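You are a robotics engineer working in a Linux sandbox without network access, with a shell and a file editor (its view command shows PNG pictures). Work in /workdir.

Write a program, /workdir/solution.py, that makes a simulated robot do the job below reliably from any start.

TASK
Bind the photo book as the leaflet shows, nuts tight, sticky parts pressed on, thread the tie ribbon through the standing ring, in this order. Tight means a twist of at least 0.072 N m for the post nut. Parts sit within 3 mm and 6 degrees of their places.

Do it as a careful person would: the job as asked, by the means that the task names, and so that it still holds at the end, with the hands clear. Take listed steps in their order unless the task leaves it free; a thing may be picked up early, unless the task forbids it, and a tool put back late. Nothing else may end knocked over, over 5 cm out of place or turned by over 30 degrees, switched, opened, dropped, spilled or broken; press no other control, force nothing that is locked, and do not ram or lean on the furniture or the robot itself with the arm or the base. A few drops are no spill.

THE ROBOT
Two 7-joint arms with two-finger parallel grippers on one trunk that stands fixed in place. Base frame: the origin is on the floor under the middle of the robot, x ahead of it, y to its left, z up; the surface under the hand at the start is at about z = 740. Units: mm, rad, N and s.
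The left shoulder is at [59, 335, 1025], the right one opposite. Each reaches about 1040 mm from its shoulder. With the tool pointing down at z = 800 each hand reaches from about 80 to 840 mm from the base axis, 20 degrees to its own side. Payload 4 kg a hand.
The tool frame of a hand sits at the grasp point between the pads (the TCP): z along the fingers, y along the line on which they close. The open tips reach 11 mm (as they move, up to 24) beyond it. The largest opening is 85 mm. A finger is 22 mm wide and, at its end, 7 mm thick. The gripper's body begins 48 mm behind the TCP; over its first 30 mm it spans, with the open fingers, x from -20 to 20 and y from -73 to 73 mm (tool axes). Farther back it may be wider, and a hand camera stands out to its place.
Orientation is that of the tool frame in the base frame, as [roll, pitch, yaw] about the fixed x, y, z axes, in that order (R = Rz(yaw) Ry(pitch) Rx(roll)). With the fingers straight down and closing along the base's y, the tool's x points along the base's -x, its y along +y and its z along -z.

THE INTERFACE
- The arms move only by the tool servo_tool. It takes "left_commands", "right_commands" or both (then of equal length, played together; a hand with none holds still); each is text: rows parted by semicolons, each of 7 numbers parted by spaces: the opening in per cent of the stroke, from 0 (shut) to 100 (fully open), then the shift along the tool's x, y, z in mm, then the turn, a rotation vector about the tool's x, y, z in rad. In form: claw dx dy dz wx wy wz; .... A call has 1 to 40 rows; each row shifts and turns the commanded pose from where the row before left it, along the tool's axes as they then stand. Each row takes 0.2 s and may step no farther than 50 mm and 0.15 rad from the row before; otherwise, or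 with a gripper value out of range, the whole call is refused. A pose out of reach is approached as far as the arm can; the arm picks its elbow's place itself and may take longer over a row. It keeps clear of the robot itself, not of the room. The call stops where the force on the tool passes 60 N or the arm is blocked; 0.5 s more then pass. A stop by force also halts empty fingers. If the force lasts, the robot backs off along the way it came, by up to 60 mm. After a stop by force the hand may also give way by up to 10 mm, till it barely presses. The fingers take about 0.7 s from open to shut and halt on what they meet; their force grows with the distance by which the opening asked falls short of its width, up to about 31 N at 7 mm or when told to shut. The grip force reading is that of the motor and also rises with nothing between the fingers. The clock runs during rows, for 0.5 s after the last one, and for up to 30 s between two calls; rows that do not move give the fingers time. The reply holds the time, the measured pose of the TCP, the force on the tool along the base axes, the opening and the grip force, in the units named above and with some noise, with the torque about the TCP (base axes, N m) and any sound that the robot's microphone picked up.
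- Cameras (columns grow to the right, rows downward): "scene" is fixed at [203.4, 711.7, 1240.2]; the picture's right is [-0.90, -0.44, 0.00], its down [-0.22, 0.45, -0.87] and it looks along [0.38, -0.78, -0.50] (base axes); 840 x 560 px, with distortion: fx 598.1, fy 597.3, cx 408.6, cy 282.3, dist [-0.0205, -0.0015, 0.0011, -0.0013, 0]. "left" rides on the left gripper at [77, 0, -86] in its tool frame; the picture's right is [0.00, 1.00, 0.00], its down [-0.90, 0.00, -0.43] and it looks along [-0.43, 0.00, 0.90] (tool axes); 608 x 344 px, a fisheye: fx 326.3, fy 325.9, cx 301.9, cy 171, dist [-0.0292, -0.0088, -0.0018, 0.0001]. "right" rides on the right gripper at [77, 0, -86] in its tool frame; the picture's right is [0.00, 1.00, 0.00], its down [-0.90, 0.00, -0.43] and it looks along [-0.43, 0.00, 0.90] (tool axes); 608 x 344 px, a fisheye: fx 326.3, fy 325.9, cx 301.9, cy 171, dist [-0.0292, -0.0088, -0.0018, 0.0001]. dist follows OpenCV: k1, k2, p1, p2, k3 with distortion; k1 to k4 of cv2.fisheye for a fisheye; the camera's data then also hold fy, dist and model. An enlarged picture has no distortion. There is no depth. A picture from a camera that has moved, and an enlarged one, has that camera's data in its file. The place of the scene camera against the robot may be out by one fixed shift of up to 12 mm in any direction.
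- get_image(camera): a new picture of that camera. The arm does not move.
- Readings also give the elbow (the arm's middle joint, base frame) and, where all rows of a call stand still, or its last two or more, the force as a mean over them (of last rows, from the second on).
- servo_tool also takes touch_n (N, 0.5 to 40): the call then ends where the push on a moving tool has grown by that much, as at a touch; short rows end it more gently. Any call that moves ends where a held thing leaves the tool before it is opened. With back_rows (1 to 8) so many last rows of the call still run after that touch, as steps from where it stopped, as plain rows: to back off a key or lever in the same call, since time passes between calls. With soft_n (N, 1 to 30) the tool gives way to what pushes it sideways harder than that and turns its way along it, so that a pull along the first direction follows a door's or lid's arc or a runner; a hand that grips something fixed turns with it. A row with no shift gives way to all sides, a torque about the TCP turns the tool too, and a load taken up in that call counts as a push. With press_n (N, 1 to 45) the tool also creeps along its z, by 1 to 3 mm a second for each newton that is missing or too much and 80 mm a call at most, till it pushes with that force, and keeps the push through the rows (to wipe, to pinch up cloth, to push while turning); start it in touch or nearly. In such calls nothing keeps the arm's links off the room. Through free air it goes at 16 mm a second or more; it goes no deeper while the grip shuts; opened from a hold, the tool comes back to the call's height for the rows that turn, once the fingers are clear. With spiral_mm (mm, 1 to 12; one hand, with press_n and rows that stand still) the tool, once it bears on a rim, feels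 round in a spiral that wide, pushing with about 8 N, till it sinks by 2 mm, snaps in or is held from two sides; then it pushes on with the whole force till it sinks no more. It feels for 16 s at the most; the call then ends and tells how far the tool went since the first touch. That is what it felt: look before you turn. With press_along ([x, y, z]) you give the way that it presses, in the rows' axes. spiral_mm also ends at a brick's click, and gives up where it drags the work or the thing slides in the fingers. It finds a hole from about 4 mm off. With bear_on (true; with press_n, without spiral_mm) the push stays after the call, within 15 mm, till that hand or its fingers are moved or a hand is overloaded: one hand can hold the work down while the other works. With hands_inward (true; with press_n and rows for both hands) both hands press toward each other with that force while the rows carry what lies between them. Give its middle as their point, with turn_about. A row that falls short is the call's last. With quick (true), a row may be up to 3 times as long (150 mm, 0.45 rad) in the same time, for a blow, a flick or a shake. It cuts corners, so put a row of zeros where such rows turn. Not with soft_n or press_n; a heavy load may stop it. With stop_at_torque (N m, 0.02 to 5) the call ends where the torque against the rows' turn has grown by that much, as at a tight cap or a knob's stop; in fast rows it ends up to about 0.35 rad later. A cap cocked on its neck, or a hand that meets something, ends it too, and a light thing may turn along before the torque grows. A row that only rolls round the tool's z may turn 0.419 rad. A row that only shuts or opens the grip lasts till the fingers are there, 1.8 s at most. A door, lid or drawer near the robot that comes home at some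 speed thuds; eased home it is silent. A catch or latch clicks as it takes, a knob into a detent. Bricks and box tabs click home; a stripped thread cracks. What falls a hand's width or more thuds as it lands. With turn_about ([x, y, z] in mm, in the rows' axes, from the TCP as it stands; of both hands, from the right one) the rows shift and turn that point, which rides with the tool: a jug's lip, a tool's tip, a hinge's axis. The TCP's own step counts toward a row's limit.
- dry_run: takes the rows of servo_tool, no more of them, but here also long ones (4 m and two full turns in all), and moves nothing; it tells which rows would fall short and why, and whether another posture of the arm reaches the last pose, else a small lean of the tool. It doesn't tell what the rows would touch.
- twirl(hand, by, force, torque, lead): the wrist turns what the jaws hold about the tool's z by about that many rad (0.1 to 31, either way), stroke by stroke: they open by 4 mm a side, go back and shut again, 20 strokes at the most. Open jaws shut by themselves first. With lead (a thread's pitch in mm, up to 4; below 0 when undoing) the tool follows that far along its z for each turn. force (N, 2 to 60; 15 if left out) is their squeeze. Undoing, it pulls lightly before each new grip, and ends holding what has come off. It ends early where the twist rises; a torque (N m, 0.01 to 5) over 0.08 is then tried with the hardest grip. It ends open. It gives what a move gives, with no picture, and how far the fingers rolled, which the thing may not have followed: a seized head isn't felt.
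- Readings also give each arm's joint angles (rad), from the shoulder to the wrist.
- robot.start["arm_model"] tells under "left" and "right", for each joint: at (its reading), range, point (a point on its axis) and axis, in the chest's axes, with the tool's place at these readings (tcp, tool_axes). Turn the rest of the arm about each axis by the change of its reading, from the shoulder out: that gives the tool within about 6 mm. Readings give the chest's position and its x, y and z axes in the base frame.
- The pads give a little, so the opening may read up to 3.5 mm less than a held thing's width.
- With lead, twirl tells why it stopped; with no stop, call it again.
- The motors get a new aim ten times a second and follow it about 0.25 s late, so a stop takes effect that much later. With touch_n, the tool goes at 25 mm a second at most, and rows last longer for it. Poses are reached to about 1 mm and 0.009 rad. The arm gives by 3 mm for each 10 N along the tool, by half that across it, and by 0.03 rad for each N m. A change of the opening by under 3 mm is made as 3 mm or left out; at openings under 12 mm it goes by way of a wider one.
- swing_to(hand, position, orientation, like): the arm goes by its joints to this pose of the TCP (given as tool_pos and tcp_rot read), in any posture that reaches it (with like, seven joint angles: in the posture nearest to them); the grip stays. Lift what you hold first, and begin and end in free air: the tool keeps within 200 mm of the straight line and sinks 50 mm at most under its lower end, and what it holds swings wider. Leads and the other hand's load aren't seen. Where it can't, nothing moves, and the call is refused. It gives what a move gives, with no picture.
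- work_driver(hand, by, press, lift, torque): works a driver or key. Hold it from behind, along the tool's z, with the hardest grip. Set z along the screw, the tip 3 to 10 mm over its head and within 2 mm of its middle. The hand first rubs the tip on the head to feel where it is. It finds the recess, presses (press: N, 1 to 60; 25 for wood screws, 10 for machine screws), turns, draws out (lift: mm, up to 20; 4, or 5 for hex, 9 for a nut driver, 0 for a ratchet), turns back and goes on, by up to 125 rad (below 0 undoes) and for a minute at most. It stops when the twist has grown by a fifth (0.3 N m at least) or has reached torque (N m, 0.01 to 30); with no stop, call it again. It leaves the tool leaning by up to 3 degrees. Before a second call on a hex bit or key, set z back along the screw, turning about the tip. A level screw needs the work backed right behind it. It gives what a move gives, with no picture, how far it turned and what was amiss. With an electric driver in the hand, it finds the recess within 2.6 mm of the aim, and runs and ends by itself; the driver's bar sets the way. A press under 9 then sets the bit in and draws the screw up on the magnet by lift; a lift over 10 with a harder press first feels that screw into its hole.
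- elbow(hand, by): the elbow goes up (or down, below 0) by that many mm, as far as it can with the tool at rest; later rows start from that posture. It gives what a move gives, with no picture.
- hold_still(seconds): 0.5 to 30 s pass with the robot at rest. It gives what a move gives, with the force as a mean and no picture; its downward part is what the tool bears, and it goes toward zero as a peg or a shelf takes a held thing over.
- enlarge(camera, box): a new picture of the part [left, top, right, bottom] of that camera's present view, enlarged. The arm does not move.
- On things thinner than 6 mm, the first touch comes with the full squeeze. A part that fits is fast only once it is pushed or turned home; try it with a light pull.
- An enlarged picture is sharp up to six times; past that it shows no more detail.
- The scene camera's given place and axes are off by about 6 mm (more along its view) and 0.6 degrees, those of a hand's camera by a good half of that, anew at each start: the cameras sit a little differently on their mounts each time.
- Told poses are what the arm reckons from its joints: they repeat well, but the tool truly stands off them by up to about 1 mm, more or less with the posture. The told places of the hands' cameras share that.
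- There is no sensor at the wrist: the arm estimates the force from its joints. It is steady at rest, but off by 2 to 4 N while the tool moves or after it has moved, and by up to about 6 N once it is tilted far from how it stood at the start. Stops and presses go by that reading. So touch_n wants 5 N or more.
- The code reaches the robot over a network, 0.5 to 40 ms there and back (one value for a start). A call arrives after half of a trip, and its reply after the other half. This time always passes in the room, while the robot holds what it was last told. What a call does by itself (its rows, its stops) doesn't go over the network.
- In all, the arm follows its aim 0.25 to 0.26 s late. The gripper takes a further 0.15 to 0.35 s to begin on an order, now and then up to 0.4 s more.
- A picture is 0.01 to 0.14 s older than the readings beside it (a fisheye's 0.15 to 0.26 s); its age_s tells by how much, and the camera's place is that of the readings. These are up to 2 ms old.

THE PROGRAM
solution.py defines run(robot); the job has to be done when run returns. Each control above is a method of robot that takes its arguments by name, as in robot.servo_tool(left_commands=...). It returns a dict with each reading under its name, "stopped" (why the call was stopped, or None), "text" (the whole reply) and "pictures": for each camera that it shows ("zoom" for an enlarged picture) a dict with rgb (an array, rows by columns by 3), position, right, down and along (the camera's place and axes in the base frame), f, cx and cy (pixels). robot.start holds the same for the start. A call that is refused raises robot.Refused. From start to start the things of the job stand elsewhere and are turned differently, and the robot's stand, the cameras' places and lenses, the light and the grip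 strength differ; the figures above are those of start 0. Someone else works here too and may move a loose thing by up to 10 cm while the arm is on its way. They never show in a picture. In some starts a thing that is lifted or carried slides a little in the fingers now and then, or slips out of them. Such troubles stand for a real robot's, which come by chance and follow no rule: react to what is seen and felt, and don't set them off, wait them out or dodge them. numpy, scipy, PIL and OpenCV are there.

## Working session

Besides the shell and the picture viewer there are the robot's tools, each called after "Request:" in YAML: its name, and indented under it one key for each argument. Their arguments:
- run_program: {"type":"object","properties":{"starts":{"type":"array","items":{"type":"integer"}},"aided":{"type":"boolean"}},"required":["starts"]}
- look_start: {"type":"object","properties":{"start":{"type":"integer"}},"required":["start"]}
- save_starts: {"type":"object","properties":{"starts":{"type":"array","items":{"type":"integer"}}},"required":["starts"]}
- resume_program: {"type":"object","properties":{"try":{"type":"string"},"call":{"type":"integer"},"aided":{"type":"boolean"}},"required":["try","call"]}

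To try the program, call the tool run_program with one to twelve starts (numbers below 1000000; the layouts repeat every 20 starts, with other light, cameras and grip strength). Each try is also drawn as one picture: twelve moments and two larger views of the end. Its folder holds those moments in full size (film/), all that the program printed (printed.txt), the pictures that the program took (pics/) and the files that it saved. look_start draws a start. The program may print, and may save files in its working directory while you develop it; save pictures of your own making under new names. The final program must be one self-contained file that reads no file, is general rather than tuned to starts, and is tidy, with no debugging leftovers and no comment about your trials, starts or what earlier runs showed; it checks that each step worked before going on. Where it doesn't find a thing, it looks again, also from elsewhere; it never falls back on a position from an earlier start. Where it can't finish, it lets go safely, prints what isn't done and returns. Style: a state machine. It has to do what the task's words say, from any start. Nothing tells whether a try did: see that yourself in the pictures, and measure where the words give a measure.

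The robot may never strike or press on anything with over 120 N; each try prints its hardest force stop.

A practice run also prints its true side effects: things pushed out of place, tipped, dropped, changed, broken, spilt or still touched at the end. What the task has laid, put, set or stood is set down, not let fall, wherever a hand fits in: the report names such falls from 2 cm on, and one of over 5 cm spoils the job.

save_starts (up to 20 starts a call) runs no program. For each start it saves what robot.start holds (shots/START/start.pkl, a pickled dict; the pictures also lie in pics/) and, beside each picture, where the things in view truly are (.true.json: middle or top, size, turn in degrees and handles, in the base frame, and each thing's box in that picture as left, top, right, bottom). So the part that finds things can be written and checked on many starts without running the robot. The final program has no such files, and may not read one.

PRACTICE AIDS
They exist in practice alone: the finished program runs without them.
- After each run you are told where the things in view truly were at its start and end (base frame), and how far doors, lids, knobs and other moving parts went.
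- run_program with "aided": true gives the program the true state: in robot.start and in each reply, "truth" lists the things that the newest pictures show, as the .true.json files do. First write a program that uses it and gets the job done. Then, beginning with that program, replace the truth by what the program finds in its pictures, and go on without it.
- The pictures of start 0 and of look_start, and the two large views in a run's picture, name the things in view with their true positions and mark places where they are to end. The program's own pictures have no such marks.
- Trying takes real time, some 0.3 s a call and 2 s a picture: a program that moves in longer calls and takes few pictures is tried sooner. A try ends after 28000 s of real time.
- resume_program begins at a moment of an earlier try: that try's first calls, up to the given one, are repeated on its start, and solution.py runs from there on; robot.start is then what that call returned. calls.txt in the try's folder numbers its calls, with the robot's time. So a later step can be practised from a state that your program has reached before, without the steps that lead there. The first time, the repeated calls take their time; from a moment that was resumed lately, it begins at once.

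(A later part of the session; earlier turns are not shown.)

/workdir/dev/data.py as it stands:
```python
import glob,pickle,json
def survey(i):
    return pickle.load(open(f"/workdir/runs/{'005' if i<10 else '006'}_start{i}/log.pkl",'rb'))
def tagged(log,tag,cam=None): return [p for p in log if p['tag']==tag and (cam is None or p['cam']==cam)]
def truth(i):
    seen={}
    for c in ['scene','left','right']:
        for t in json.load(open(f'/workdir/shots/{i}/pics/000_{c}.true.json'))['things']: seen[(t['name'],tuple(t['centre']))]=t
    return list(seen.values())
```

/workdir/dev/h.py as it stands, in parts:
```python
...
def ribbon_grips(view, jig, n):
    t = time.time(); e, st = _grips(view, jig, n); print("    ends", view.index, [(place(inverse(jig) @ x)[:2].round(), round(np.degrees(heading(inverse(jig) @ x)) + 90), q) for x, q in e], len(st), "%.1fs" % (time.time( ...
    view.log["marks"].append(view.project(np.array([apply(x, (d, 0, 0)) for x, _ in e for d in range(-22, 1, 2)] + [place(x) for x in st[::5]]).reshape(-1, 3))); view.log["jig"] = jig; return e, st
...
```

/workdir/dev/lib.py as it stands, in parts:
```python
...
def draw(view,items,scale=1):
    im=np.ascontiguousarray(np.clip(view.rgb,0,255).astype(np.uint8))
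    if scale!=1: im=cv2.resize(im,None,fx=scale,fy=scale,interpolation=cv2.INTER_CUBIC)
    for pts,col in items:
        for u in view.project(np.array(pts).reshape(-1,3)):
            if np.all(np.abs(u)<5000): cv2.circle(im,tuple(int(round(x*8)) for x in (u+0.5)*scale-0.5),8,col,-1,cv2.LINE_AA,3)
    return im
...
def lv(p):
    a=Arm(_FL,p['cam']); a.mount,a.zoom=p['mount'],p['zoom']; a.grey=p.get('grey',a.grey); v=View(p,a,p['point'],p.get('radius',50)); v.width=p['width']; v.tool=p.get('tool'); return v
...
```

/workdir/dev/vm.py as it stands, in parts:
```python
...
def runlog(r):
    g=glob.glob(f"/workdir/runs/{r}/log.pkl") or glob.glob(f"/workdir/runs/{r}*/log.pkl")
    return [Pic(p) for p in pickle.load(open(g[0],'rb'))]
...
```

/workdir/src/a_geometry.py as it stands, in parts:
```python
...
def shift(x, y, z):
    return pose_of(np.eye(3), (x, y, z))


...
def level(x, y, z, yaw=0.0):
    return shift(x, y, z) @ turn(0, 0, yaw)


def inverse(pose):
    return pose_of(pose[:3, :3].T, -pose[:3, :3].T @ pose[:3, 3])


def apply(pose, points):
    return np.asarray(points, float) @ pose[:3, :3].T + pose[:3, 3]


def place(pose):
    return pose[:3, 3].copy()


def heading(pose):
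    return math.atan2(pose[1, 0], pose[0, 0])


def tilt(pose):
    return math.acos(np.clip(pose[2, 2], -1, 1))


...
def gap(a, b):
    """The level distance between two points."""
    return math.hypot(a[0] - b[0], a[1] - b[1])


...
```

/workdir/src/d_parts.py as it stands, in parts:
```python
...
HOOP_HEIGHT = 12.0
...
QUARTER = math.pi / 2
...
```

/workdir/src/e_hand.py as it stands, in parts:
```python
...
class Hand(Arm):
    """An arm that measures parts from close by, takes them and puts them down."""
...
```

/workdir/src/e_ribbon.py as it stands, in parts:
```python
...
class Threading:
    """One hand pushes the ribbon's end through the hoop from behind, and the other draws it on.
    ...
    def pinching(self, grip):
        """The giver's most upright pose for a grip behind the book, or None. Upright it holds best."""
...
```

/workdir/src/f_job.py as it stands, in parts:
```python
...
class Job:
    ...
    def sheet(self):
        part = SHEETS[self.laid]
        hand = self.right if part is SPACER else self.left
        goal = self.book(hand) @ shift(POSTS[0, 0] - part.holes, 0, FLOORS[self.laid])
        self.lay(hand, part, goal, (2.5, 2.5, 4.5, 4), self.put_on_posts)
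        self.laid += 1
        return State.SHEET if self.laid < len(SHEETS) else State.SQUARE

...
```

```bash
cd /workdir; cat src/e_hand.py; cat src/d_parts.py
```

```text
# ---------------------------------------------------------------- handling the parts

HOVER = 35.0
SLANT = math.atan2(0.90, 0.43)
LEANS = np.radians([0, 8, -8, 14, -14, 20, -20, 25, -25])
STEEPEST_LEAN = math.radians(65)
HOOP_WIDTH = 18.0
SWING_SAG = 55.0


class Sighting(NamedTuple):
    """A part, its measured pose, and the views that show it."""

    part: Part
    pose: np.ndarray
    views: list


class Grip(NamedTuple):
    """The tool's pose in a part's frame, the width that the jaws meet there, and the room they leave.

    A grip with a drawback is used only where that spares as much hindrance.
    """

    pose: np.ndarray
    width: float
    play: float = 14.0
    drawback: float = 0.0


def upending_grip(pose, height, closing, width, side=1):
    """A grip from above on a tilted thing, from which a lean about the closing line stands it up."""
    down = -unit(UP - closing * (UP @ closing))
    toward_top = np.cross(closing, down)
    slant = toward_top @ pose[:3, 2]
    way = np.sign(slant) if abs(slant) > 0.25 else side
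    tips = apply(pose, (0, 0, height)) + 7 * slant * toward_top + (4 + 2 * abs(slant)) * down
    tool = pose_of(np.c_[way * toward_top, way * closing, down], tips) @ shift(0, 0, -tip_reach(width))
    return Grip(inverse(pose) @ tool, width, 10)


def upending_grips(part, pose):
    """The ways to take a nut or the ring, however it lies."""
    width = part.holds[0].width
    if part is RING:
        ways = [(pose[:3, 1], width)] if abs(pose[2, 1]) < 0.45 else []
        ways += [(pose[:3, 0], HOOP_WIDTH)] if abs(pose[2, 0]) < 0.45 else []
        return [upending_grip(pose, HOOP_HEIGHT, closing, across, side)
                for closing, across in ways or [(pose[:3, 1], width)] for side in (1, -1)]
    if abs(pose[2, 2]) < 0.97:
        return [upending_grip(pose, NUT_HEIGHT / 2, unit(np.cross(UP, pose[:3, 2])), width)]
    grips = [upending_grip(pose, NUT_HEIGHT / 2, closing, width) for closing in around(24)]
    return [Grip(grip.pose @ shift(aside, 0, -higher), width, grip.play, 0.04 * abs(aside) + 0.1 * higher)
            for grip in grips for aside in (0, 5, -5) for higher in (0, 4)]


def hindrances(sighting, grips, missed):
    """For each grip, how much stands in the way of the fingers; below 1 means next to nothing."""
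    if len(sighting.views) < 2:
        return np.zeros(len(grips))
    part, pose, views = sighting
    points = brinks(views, place(pose), part.radius + 20, np.arange(pose[2, 3] - 12, pose[2, 3] + 50))
    points = points[apply(inverse(pose), points)[:, 2] > 1.2] if tilt(pose) < 0.6 else points
    scores = []
    for grip in grips:
        tips = pose @ grip.pose @ shift(0, 0, tip_reach(grip.width))
        x, y, z = apply(inverse(tips), points).T
        outer = (grip.width + grip.play) / 2 + 7.5 + 0.55 * np.maximum(-z - 12, 0)
        beside = np.maximum(abs(x) - 11, abs(y) - outer)[(z < -1) & (abs(y) > grip.width / 2 + 2.5)]
        sides = grip.width / 2 + np.array([4, 8, 12])
        soles = apply(tips, lattice(span(9, 3), np.r_[-sides, sides]))
        covered = min(1 - view.share(WOOD, soles) - view.share(GREY, soles) for view in views)
        tried = sum(gap(place(tool), place(tips)) < 10 and abs(tool[:3, 1] @ tips[:3, 1]) > 0.88 for tool in missed)
        scores.append((np.sum(beside < 0) + 0.05 * np.sum(beside < 5)) / 25 + 2 * covered + 3 * tried + grip.drawback)
    return np.array(scores)


class Hand(Arm):
    """An arm that measures parts from close by, takes them and puts them down."""

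    def __init__(self, link, side):
        super().__init__(link, side)
        self.part = self.hold = self.source = self.overview = None
        self.held_width, self.missed = 0.0, []

    def look_round(self, point, radius):
        """Views of a point from three sides."""
        return [self.watch(point, radius, max(225, 2.8 * radius), self.sign * yaw, SLANT) for yaw in np.radians([220, 10, 115])]

    def look_down(self, point, radius, distance=200):
        return self.watch(point, radius, distance, self.sign * math.pi / 2)

    def inspect(self, part, guess, thorough=False):
        """Measures a part that seems to lie at a pose; None if it is not there."""
        if part.body is None:
            view = self.look_down(part.middle(guess), part.radius)
            guess = nearest_spot(part, view, guess)
            if guess is None:
                return None
            pose, share = fit_edges([view], part.edges, guess, LYING_AT_ANY_HEIGHT, (4, 2, 1, 1))
            if share > 0.87 and on_rack(pose) and not thorough:
                return Sighting(part, pose, [view])
        views = self.look_round(part.middle(guess), part.radius + 25)
        pose = part.measure(part, views, guess)
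        return None if pose is None else Sighting(part, pose, views)

    def suits(self, *poses):
        return all(self.chain.reach(pose) <= EASY_REACH + 5 and self.can_work(pose) for pose in poses)

    def level_grip(self, sighting, hold, goal, yaws):
        """A grip that takes a part to a goal, leaning no more than the reach asks for, or None."""
        x, y, z = hold.point
        for lean, yaw in itertools.product(LEANS, yaws):
            lowest = z if on_rack(sighting.pose) else 11 * abs(math.sin(lean)) - 1
            grip = pinch((x, y, max(z, lowest)), hold.yaw + yaw, hold.width, lean)
            if self.suits(sighting.pose @ grip, goal @ grip):
                return Grip(grip, hold.width)
        return None

    def shallow_grip(self, sighting, hold, goal, yaws):
        """A grip for a part that leaves the finger tips no room to lean in, or None."""
        for yaw in yaws:
            tool = self.eased(goal @ pinch(hold.point, hold.yaw + yaw, hold.width), place(goal))
            grip = inverse(goal) @ raised(tool, 8 * math.sin(math.pi - tilt(tool)))
            if self.can_work(sighting.pose @ grip) and self.can_work(tool):
                return Grip(grip, hold.width)
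        return None

    def take(self, sighting, grip):
        """Closes the jaws on a part, if it still lies where it was seen, and lifts it."""
        part, pose, _ = sighting
        self.opening = grip.width + grip.play
        self.travel(pose @ grip.pose @ shift(0, 0, -HOVER))
        self.wait()
        pose = confirm(part, self.look(part.middle(pose), part.radius + 5), pose)
        if pose is None:
            raise Trouble(f"the {part.name} has moved")
        target = pose @ grip.pose
        self.missed.append(target)
        if not self.go(target @ shift(0, 0, 6 - HOVER), target, pace=3, touch_n=7):
            if np.linalg.norm(place(self.pose) - place(target)) > 2:
                raise Trouble(f"the fingers meet something beside the {part.name}")
            self.go(self.pose @ shift(0, 0, -0.5))
        self.jaws(grip.width - part.squeeze)
        if not -min(3, 0.5 * grip.width) < self.width - grip.width < 1.8:
            raise Trouble(f"the jaws have not closed on the {part.name}")
        self.part, self.hold, self.source, self.held_width = part, inverse(self.pose) @ pose, self.pose, self.width
        self.missed.clear()
        self.move(raised(self.pose, HOVER), pace=8)
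        self.check_hold()

    def holds(self):
        return self.part is not None and abs(self.width - self.held_width) < min(1.5, 0.5 * self.held_width)

    def check_hold(self):
        if not self.holds():
            raise Trouble(f"the {self.part.name} has slipped from the fingers")

    def aim_for(self, goal):
        """The tool pose that brings the held part to a pose."""
        return goal @ inverse(self.hold)

    def carry(self, target):
        """Takes the held part to a tool pose, no higher than it has to go."""
        height = max(self.pose[2, 3], target[2, 3])
        if np.linalg.norm(rotation_between(self.pose, target)) < 0.6:
            self.move(self.overhead(self.pose, height), self.overhead(target, height), target)
        else:
            self.travel(target, height + SWING_SAG)
        self.wait()
        self.check_hold()

    def regauge(self, view=None):
        """Measures how the part sits between the fingers now."""
        part, guess = self.part, self.pose @ self.hold
        view = view or self.look(apply(guess, (0, 0, part.thickness)), part.radius)
        slid = clearest([view], part.edges, variations(guess, x=span(6, 0.5)))
        fits = [fit_edges([view], part.edges, start, BETWEEN_PADS, (2, 1, 1)) for start in (guess, slid)]
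        pose, share = fits[1] if fits[1][1] > fits[0][1] + 0.15 else fits[0]
        if share < 0.45:
            raise Trouble(f"the {part.name} has shifted in the fingers")
        self.hold = inverse(self.pose) @ pose

    def approach(self, target, heights):
        """Comes down over a pose in steps, each of which improves the aim."""
        for height in heights:
            self.move(raised(target, height), pace=10)

    def lower(self, target, force=6):
        """Goes down slowly, and tells whether it got there without touching anything."""
        return self.go(target, pace=1, touch_n=force)

    def withdraw(self):
        self.move(raised(self.pose, 20), self.overhead(self.pose, self.pose[2, 3] + HOVER + 10, UTMOST_REACH), pace=10)

    def release(self, by=10):
        self.jaws(max(self.width + by, 16))
        self.part = None
        self.withdraw()

    def set_down(self, target):
        """Lowers the held part until it bears, near a tool pose, and lets go."""
        self.carry(raised(target, 20))
        self.move(raised(target, 5), pace=5)
        self.lower(raised(target, -4), 5)
        self.release()

    def stand_up(self, spot):
        """Sets the held nut or ring down on its foot."""
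        targets = [self.aim_for(spot @ turn(0, 0, yaw)) for yaw in span(math.pi, math.pi / 6)[1:]]
        for target in sorted(targets, key=lambda pose: (0.2 * pose[:3, 0] + pose[:3, 2]) @ spot[:3, 0]):
            excess = np.linalg.norm(lean_of(target)) - STEEPEST_LEAN
            if excess > 0:
                target = raised(swung(target, self.part.middle(spot), excess * unit(lean_of(target))), 3)
            if self.suits(target):
                return self.set_down(target)
        raise Trouble(f"the {self.side} arm cannot stand the {self.part.name} up")

    def push(self, force):
        """Comes down on what lies just below, and presses on it without dragging it along."""
        self.wait(3)
        idle = self.reading("force")[2]
        if self.lower(raised(self.pose, -14), 5):
            raise Trouble("there is nothing to press on")
        spot = place(self.pose)
        inward = unit((self.chain.shoulder - spot) * (1, 1, 0))
        steps = []
        while len(steps) < 14 and self.reading("force")[2] - idle < force:
            steps.append(self.pose[:3, :3].T @ ((spot - place(self.pose)) * (0.7, 0.7, 0) + 0.6 * inward - 2.5 * UP))
            if self.play([[*steps[-1], 0, 0, 0]] + [[0] * 6] * 2)["stopped"]:
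                raise Trouble("the press was stopped")
        self.wait(10)
        pressed = self.reading("force")[2] - idle > 0.8 * force
        self.play([[*-step, 0, 0, 0] for step in reversed(steps)] + [[0] * 6])
        self.forget_aim()
        if not pressed:
            raise Trouble("the press has not built up")

    def press(self, point, yaw, force=22):
        """Presses on a point with the shut finger tips."""
        target = self.eased(pinch(point, yaw, 0), point, 0.3)
        self.opening = 0
        self.travel(raised(target, HOVER))
        self.approach(target, (8, 6, 4.5))
        self.push(force)
        self.withdraw()

    def let_go(self):
        """Puts back what the hand holds, opens it and takes it up out of the way."""
        if self.holds():
            self.go(raised(self.pose, HOVER), pace=8)
            self.set_down(self.source)
        else:
            self.part = None
            self.jaws(min(self.width, self.opening) + 8)
            self.go(raised(self.pose, HOVER), pace=8)


# ---------------------------------------------------------------- the parts

# A part's origin is the middle of its underside. Its x runs along the book from the posts to the
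# tags. The jig's origin is that of the back cover lying in it.

BOARD = 746.0
RACK = 754.0
JIG_HEIGHT = 790.0
JIG_FLOOR = -38.0
JIG_BASE = shift(0, -40, JIG_FLOOR)
JIG_SIZE = (190, 210)
POSTS = np.array([(-44, 19, 0), (-44, -19, 0)], float)
POST_TOP = 38.0
HOOP_HEIGHT = 12.0
NUT_HEIGHT = 11.0

GREY = Tint((-0.05, 0.05), (-0.04, 0.04), 0.3)
WOOD = Tint((0.05, 0.7), (-0.46, -0.11))
BRASS = Tint((-0.1, 0.8), (-9.0, -0.21), yellow=0.19)
PINK = Tint((-0.14, 0.5), (0.045, 0.24), 0.45)
PALE = Tint((-0.2, 0.55), (0.025, 0.3), 0.6)
CREAM = Tint((-0.18, 0.09), (-0.13, 0.12), 0.55)
RED = Tint((0.55, 9.0), (-0.1, 0.5))
GREEN = Tint((-0.6, -0.12), (-0.4, -0.1), 0.3)
BLUE = Tint((-0.5, -0.08), (0.1, 0.6))
YELLOW = Tint((-0.3, 0.16), (-9.0, -0.33))
PURPLE = Tint((-0.04, 0.5), (0.24, 9.0))
ORANGE = Tint((0.12, 0.7), (-0.5, -0.2))
TEAL = Tint((-9.0, -0.35), (-0.2, 0.2))


def holes_at(x, z):
    return np.concatenate([circle((x, y, z), HOLE_RADIUS, inward=True) for y in POSTS[:, 1]])


def page_edges():
    """The outline of a page; beside the photo it must not be taken for the photo's own."""
    edges = np.r_[rectangle(108, 58, 2, 2), holes_at(-44, 2)]
    edges[edges[:, 0] > -32, 10] = 1.0
    return edges


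def heart_corners():
    lobe = [(7.5 + 7.5 * math.cos(a), 5.5 + 7.5 * math.sin(a)) for a in np.radians(np.arange(-45, 166, 15))]
    return [(0, -13)] + lobe + [(-x, y) for x, y in reversed(lobe)]


def post_edges(posts, lowest):
    """The edges of posts from a height up, as seen from an eye."""
    heights = np.arange(max(lowest, POST_TOP - 16), POST_TOP - 1.4, 1.0)
    tips = [circle(post + POST_TOP * UP, 1.5, room=1.3) for post in posts]
    return lambda eye: np.concatenate(tips + [cylinder_sides(eye, post, 2.5, heights) for post in posts])


JIG_EDGES = rectangle(*JIG_SIZE, JIG_FLOOR - 1, 11, 4, (0, -40))
TAG_EDGES = np.r_[polygon([(35, 11), (26, 20), (-35, 20), (-35, -20), (26, -20), (35, -11)], 1.5, 1.5),
                  circle((24, 0, 1.8), 7, inward=True)]
GREEN_TAG_EDGES = np.r_[TAG_EDGES[TAG_EDGES[:, 0] > 9], rectangle(39.4, 36, 1.5, 0, middle=(-13.3, 0))]
GREEN_TAG_HEAD = np.r_[polygon([(35, 11), (26, 20), (7, 20), (7, -20), (26, -20), (35, -11)], 1.5, 1.5),
                       circle((24, 0, 1.8), 7, inward=True)]
COVER_EDGES = rectangle(108, 58, 3, 3)
NUT_EDGES = np.r_[circle((0, 0, NUT_HEIGHT), 2.8, inward=True), circle((0, 0, NUT_HEIGHT), 6.7, room=1.2)]
HOOP = around(24)[:, [0, 2, 1]] * 8 + HOOP_HEIGHT * UP
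HOOP_SPOKES = unit(HOOP - HOOP_HEIGHT * UP)
HOOP_EDGES = np.concatenate([edge_rows(HOOP + out * HOOP_SPOKES + (0, side, 0), unit(out * HOOP_SPOKES + (0, side, 0)), UP)
                             for out in (-1, 1) for side in (-1.2, 1.2)])

COVER_BODY = lattice((-54, 54), (-29, 29), (2, 3))
RING_BODY = lattice((-10.8, 10.8), (-10.8, 10.8), (0.1, 2.9))
NUT_BODY = np.concatenate([around(20) * radius + z * UP for radius, z in ((5.8, 0), (7.6, 3.6), (7.6, 10.3), (6.7, 11))])


class Hold(NamedTuple):
    """Where on a part the finger tips meet, the jaws' yaw there, and the width between them."""

    point: tuple
    width: float
    yaw: float = 0.0


@dataclasses.dataclass(frozen=True, eq=False)
class Part:
    """What a part looks like and how it is taken.

    spot yields rough poses from any view, and measure gives an exact one from three views, or None.
    The first hold is the one that the part is put in place by. A part with a body has been tipped
    out, and may lie any way up.
    """

    name: str
    tint: Tint
    spot: Callable
    measure: Callable
    radius: float
    thickness: float
    holds: list
    squeeze: float = 5.0
    edges: np.ndarray = None
    outline: np.ndarray = None
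    body: np.ndarray = None
    holes: float = 0.0
    pattern: float = 4.0

    def middle(self, pose):
        return apply(pose, (0, 0, self.thickness / 2))


def spot_jig(view):
    """Where a wide view shows a wooden plate of the size of the jig's base, or None."""
    for patch in patches(view, solid(view, WOOD, 4, 8), JIG_HEIGHT + JIG_FLOOR, 25000, 46000):
        middle, sides, angle = cv2.minAreaRect(patch[:, :2].astype(np.float32))
        if abs(min(sides) - 190) < 14 and abs(max(sides) - 210) < 14:
            yaw = math.radians(angle + (90 if sides[0] > sides[1] else 0))
            return level(*middle, JIG_HEIGHT + JIG_FLOOR, wrap(yaw + math.pi / 2, math.pi) - math.pi / 2) @ inverse(JIG_BASE)
    return None


def shows_sheet(part, view, pose):
    """Whether a sheet's own colour shows between its holes."""
    return view.share(part.tint, apply(pose, lattice(part.holes + span(6, 2), span(10, 2), part.thickness))) > 0.55


def spot_sheets(part, view, z):
    holes = find_holes(view, level(*view.middle[:2], z + part.thickness), view.radius)
    for a, b in hole_pairs(holes, 3.5):
        across = holes[b] - holes[a]
        middle = view.eye + ((holes[a] + holes[b]) / 2 - view.eye) * HOLE_SPACING / np.linalg.norm(across)
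        yaw = wrap(math.atan2(across[1], across[0]), math.pi) - math.pi / 2
        poses = np.array([level(*middle, way) @ shift(-part.holes, 0, -part.thickness) for way in (yaw, yaw + math.pi)])
        pose = clearest([view], part.edges, poses, 1.5) if part.holes else poses[0]
        if shows_sheet(part, view, pose):
            yield pose


def spot_shapes(part, view, z):
    mask = solid(view, part.tint, part.pattern, 4)
    outline = (part.edges if part.outline is None else part.outline)[::2]
    size, middle = np.ptp(outline[:, :2], axis=0), shift(*outline[:, :2].mean(0), 0)
    outline, slack = np.c_[apply(inverse(middle), outline[:, :3]), outline[:, 3:]], span(size.max() / 4, size.max() / 32)
    for patch in patches(view, mask, z + part.thickness, 0.3 * size.prod(), 1.6 * size.prod()):
        poses = variations(level(*patch.mean(0)[:2], z), x=slack, y=slack, yaw=span(math.pi, 0.12))
        pose, score = best_cover(view, mask, outline, poses, 2.5)
        if score > 0.3:
            poses = variations(pose, x=span(6, 1), y=span(5, 1), yaw=np.r_[span(0.12, 0.03), math.pi + span(0.12, 0.03)])
            yield clearest([view], part.edges[::2], poses @ inverse(middle), 1.0)


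def spot_brass(part, view, z):
    for patch in patches(view, solid(view, BRASS, 4, 4.5), z, 90, 900):
        extent = 2 * cv2.minEnclosingCircle(patch[:, :2].astype(np.float32))[1]
        if part is NUT or extent > 20:
            yield level(*patch.mean(0) - part.thickness / 2 * UP)


def nearest_spot(part, view, guess):
    return min(part.spot(part, view, guess[2, 3]), key=lambda pose: gap(place(pose), place(guess)), default=None)


def on_rack(pose):
    return abs(pose[2, 3] - RACK) < 2 and tilt(pose) < 0.05


def measure_flat(part, views, guess):
    spots = [(view, nearest_spot(part, view, guess)) for view in views]
    spots = [(view, pose) for view, pose in spots if pose is not None and gap(place(pose), place(guess)) < 22]
    if not spots:
        return None
    middle = crossing([(view, apply(pose, (0, 0, part.thickness))) for view, pose in spots])
    poses = np.concatenate([variations(level(*middle, heading(pose)), x=span(2, 2), y=span(2, 2), z=span(3, 3),
                                       roll=span(0.72, 0.12), pitch=span(0.4, 0.1)) for _, pose in spots])
    pose = clearest(views, part.edges[::3], poses @ shift(0, 0, -part.thickness), 1.5)
    pose, share = fit_edges(views, part.edges, pose, ANY_WAY, (4, 3, 2, 1, 1))
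    return pose if share > 0.55 else None


def blob_middle(views, tint, near, within):
    """The point at which the views' rays through the nearest blob of a tint meet."""
    sights = []
    for view in views:
        blobs = [patch.mean(0) for patch in patches(view, solid(view, tint, 4, 4.5), near[2], 70)]
        blob = min(blobs, key=lambda middle: gap(middle, near), default=None)
        if blob is not None and gap(blob, near) < within:
            sights.append((view, blob))
    return crossing(sights) if len(sights) > 1 else None


def measure_cover(part, views, guess):
    guess = nearest_spot(part, views[0], guess)
    if guess is None:
        return None
    pose, _ = fit_body(views, part.tint, part.body, variations(guess, z=span(10, 5), roll=span(0.2, 0.2), pitch=span(0.2, 0.2)), 3)
    pose, share = fit_edges(views, part.edges, pose, ANY_WAY, (3, 2, 1, 1))
    posts = lattice(POSTS[0, 0], POSTS[:, 1], np.arange(8, 36, 2))
    ways = [pose, pose @ turn(0, 0, math.pi)]
    shown = [np.mean([view.share(BRASS, apply(way, posts)) for view in views]) for way in ways]
    return ways[np.argmax(shown)] if share > 0.5 and max(shown) > 0.4 else None


def tumbled(middle, height, spins):
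    """Poses in which a thing may lie with its middle, at a height above its foot, near a point."""
    slants = [(0, 0)] + [(yaw, slant) for yaw in span(math.pi, math.pi / 6)[1:] for slant in (0.4, 0.8, 1.2, 1.6)]
    return [level(*middle + offset, yaw) @ turn(slant, 0, 0) @ level(0, 0, -height, spin)
            for yaw, slant in slants for spin in spins for offset in (np.zeros(3), *(2.5 * around(4)))]


def upright_nut(views, guess):
    """The pose of a nut that stands on its collar near a pose, going by its top face, or None."""
    pose = clearest(views, NUT_EDGES, variations(levelled(guess), x=span(2, 0.5), y=span(2, 0.5), z=span(6, 1)))
    pose, share = fit_edges(views, NUT_EDGES, pose, leeway(2, 2, 2, 0, 0, 0), (1.2, 1, 1))
    return pose if share > 0.6 else None


def measure_nut(part, views, guess):
    middle = blob_middle(views, BRASS, part.middle(guess), 20)
    if middle is None:
        return None
    pose, share = fit_body(views, BRASS, part.body, tumbled(middle, 6.5, [0]))
    standing = upright_nut(views, level(*middle - 6.5 * UP)) if share < 0.8 or abs(pose[2, 2]) > 0.95 else None
    return standing if standing is not None else pose if share > 0.6 else None


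def measure_ring(part, views, guess):
    middle = blob_middle(views, BRASS, place(guess), 20)
    if middle is None:
        return None
    pose, share = fit_body(views, BRASS, part.body, tumbled(middle, 1.5, span(0.6, 0.3)), 12)
    ways = [pose @ shift(0, 0, 1.5) @ turn(flip, 0, 0) @ level(0, 0, -1.5, spin)
            for flip in (0, math.pi) for spin in (0, math.pi / 2)]
    ways = np.array([way for way in ways if apply(way, HOOP)[:, 2].min() > TABLE - 2] or ways)
    return clearest(views, HOOP_EDGES, ways, 1.0) if share > 0.5 else None


def confirm(part, view, pose):
    """The pose of a measured part as one more view shows it, or None if it is no longer there."""
    if part.tint is BRASS:
        misses = outline_misses(view, distance_outside(view, BRASS), part.body, pose[None])
        return pose if np.mean(abs(misses) < 1.2) > 0.3 else None
    pose, share = fit_edges([view], part.edges, pose, LYING, (3, 2, 1, 1))
    return pose if share > 0.45 else None


def measure_posts(view, book, posts, lowest):
    """The pose of the book, going by what shows of its posts above a height, or None."""
    edges = post_edges(posts, lowest)
    pose = clearest([view], edges, variations(book, x=span(4, 0.4), y=span(4, 0.4)))
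    pose, share = fit_edges([view], edges, pose, leeway(3, 3, 0, 0, 0, len(posts) - 1), (1.2, 1.2, 1.2))
    return pose if share > 0.35 else None


def holds_across(width, z, *places):
    return [Hold((x, 0, z), width) for x in places]


def page(name, tint):
    return Part(f"{name} page", tint, spot_sheets, measure_flat, 70, 2, holds_across(58, -2.5, -40, -15, 15, 42),
                edges=page_edges(), holes=-44)


QUARTER = math.pi / 2
PAGES = [page("blue", BLUE), page("yellow", YELLOW), page("purple", PURPLE), page("orange", ORANGE), page("teal", TEAL)]
SPACER = Part("spacer", CREAM, spot_sheets, measure_flat, 45, 3,
              holds_across(58, -2, 0) + [Hold((0, y, -2), 20, QUARTER) for y in (0, 22, -22)],
              edges=np.r_[rectangle(20, 58, 3, 3), holes_at(0, 3)])
FRONT_COVER = Part("front cover", PINK, spot_sheets, measure_flat, 70, 3, holds_across(58, -2, -40, -15, 15, 42),
                   edges=np.r_[COVER_EDGES, holes_at(-44, 3)], holes=-44)
BACK_COVER = Part("back cover", PINK, spot_shapes, measure_cover, 70, 3, holds_across(42.5, 16, -44), 8,
                  COVER_EDGES, body=COVER_BODY)
GREEN_TAG = Part("green tag", GREEN, spot_shapes, measure_flat, 55, 1.5, holds_across(40, -2.5, 28, 0, -26), 4,
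                 GREEN_TAG_EDGES, GREEN_TAG_HEAD)
WHITE_TAG = Part("white tag", PALE, spot_shapes, measure_flat, 55, 1.5, holds_across(40, -2.5, 23, 0, -26), 4,
                 TAG_EDGES, pattern=14)
HEART = Part("heart", RED, spot_shapes, measure_flat, 30, 4, [Hold((0, 0, 0.8), 26), Hold((0, 5, 0.8), 30, QUARTER)], 4,
             polygon(heart_corners(), 4, 4, 1))
RING = Part("standing ring", BRASS, spot_brass, measure_ring, 30, 3, holds_across(2.1, 4, 0), body=RING_BODY)
NUT = Part("nut", BRASS, spot_brass, measure_nut, 22, NUT_HEIGHT, holds_across(15, 2, 0), edges=NUT_EDGES, body=NUT_BODY)
```

```bash
cd /workdir; cat > tmp/r2.py <<'E'
exec(open('/workdir/dev/lib.py').read())
ims=[];lab=[]
for r,jig,ids in (('046_start1',(535,-45),(37,49,55,57)),('046_start3',(585,56),(48,52)),('046_start12',(485,-44),(46,58)),('046_start8',(685,55),(61,)),('046_start2',(685,-46),(52,)),('048_start14',(485,-95),(5,)),('048_start12',(485,-44),(10,))):
    L=runlog(r); J=level(*jig,790,-math.pi/2)
    hoop=J@shift(34,0,35.5)@level(0,0,HOOP_HEIGHT,-QUARTER)
    hs=[Hand(_FL,s) for s in ('left','right')]
    g=min(hs,key=lambda h:gap(h.chain.shoulder,place(hoop))); tk=[h for h in hs if h is not g][0]
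    T=Threading(g,tk,J,hoop)
    for i in ids:
        v=lv(L[i]); t=time.time(); e,st=ribbon_grips(v,J,21)
        tg=[T.pinching(x) for x,_ in e]
        print(r,i,g.side,np.degrees([T.leans[0],T.leans[-1]]),[(place(inverse(J)@x)[:2].round(),round(np.degrees(heading(inverse(J)@x))+90),q,None if p is None else round(180-np.degrees(tilt(p)))) for (x,q),p in zip(e,tg)],len(st),'%.1f'%(time.time()-t))
        ims.append(draw(v,[([apply(x,(d,0,0)) for x,_ in e for d in range(-22,1,2)],(255,0,0)),([place(x) for x in st],(0,0,255))])); lab.append(f'{r} {i}')
    print('   spare', [None if T.pinching(p) is None else round(180-np.degrees(tilt(T.pinching(p)))) for p in (T.yard, T.yard@shift(10,40,0), T.yard@shift(10,-40,0))])
sheet(ims,'/workdir/tmp/a.png',6,300,lab)
E
python tmp/r2.py
```

```text
046_start1 37 right [-16.  10.] [(array([ 15., 115.]), -1, np.float64(0.0), 0), (array([-17., 126.]), 0, np.float64(0.0), 0)] 29 0.4
046_start1 49 right [-16.  10.] [(array([-16., 126.]), -1, np.float64(0.0), 0), (array([31., 84.]), 89, np.float64(1.1), None)] 37 0.3
046_start1 55 right [-16.  10.] [(array([29., 83.]), 83, np.float64(1.14), None), (array([-6., 77.]), -17, np.float64(0.0), 0)] 29 0.3
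046_start1 57 right [-16.  10.] [(array([ -9., 172.]), 192, np.float64(0.0), None), (array([-8., 76.]), -27, np.float64(0.18), 0)] 20 0.2
   spare [0, 0, 0]
046_start3 48 left [-13.  10.] [(array([ 17., 116.]), -2, np.float64(0.0), 0)] 40 0.2
046_start3 52 left [-13.  10.] [(array([-1., 31.]), 260, np.float64(0.0), None), (array([ 17., 117.]), -2, np.float64(0.0), 0)] 34 0.2
   spare [0, 0, 0]
046_start12 46 right [-16.  10.] [(array([-15., 127.]), 0, np.float64(0.0), 0), (array([13., 49.]), 186, np.float64(0.68), None)] 41 0.2
046_start12 58 right [-16.  10.] [(array([-16., 124.]), -1, np.float64(0.0), 0), (array([13., 50.]), 185, np.float64(1.0), None)] 39 0.2
   spare [0, 0, 0]
046_start8 61 left [ 5. 10.] [(array([-16., 126.]), 0, np.float64(0.0), 16), (array([ 16., 116.]), -1, np.float64(0.0), 16)] 34 0.2
   spare [14, 16, 10]
046_start2 52 right [ 0. 10.] [(array([-17., 126.]), 0, np.float64(0.0), 18), (array([ 18., 104.]), 7, np.float64(0.0), 12)] 32 0.2
   spare [14, 10, 16]
048_start14 5 right [-16.  10.] [(array([-11.,  96.]), -47, np.float64(1.64), 0)] 14 0.1
   spare [0, 0, 0]
048_start12 10 right [-16.  10.] [(array([  9., 117.]), -7, np.float64(0.0), 0), (array([-19., 125.]), 14, np.float64(0.0), 0)] 21 0.1
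   spare [0, 0, 0]
```

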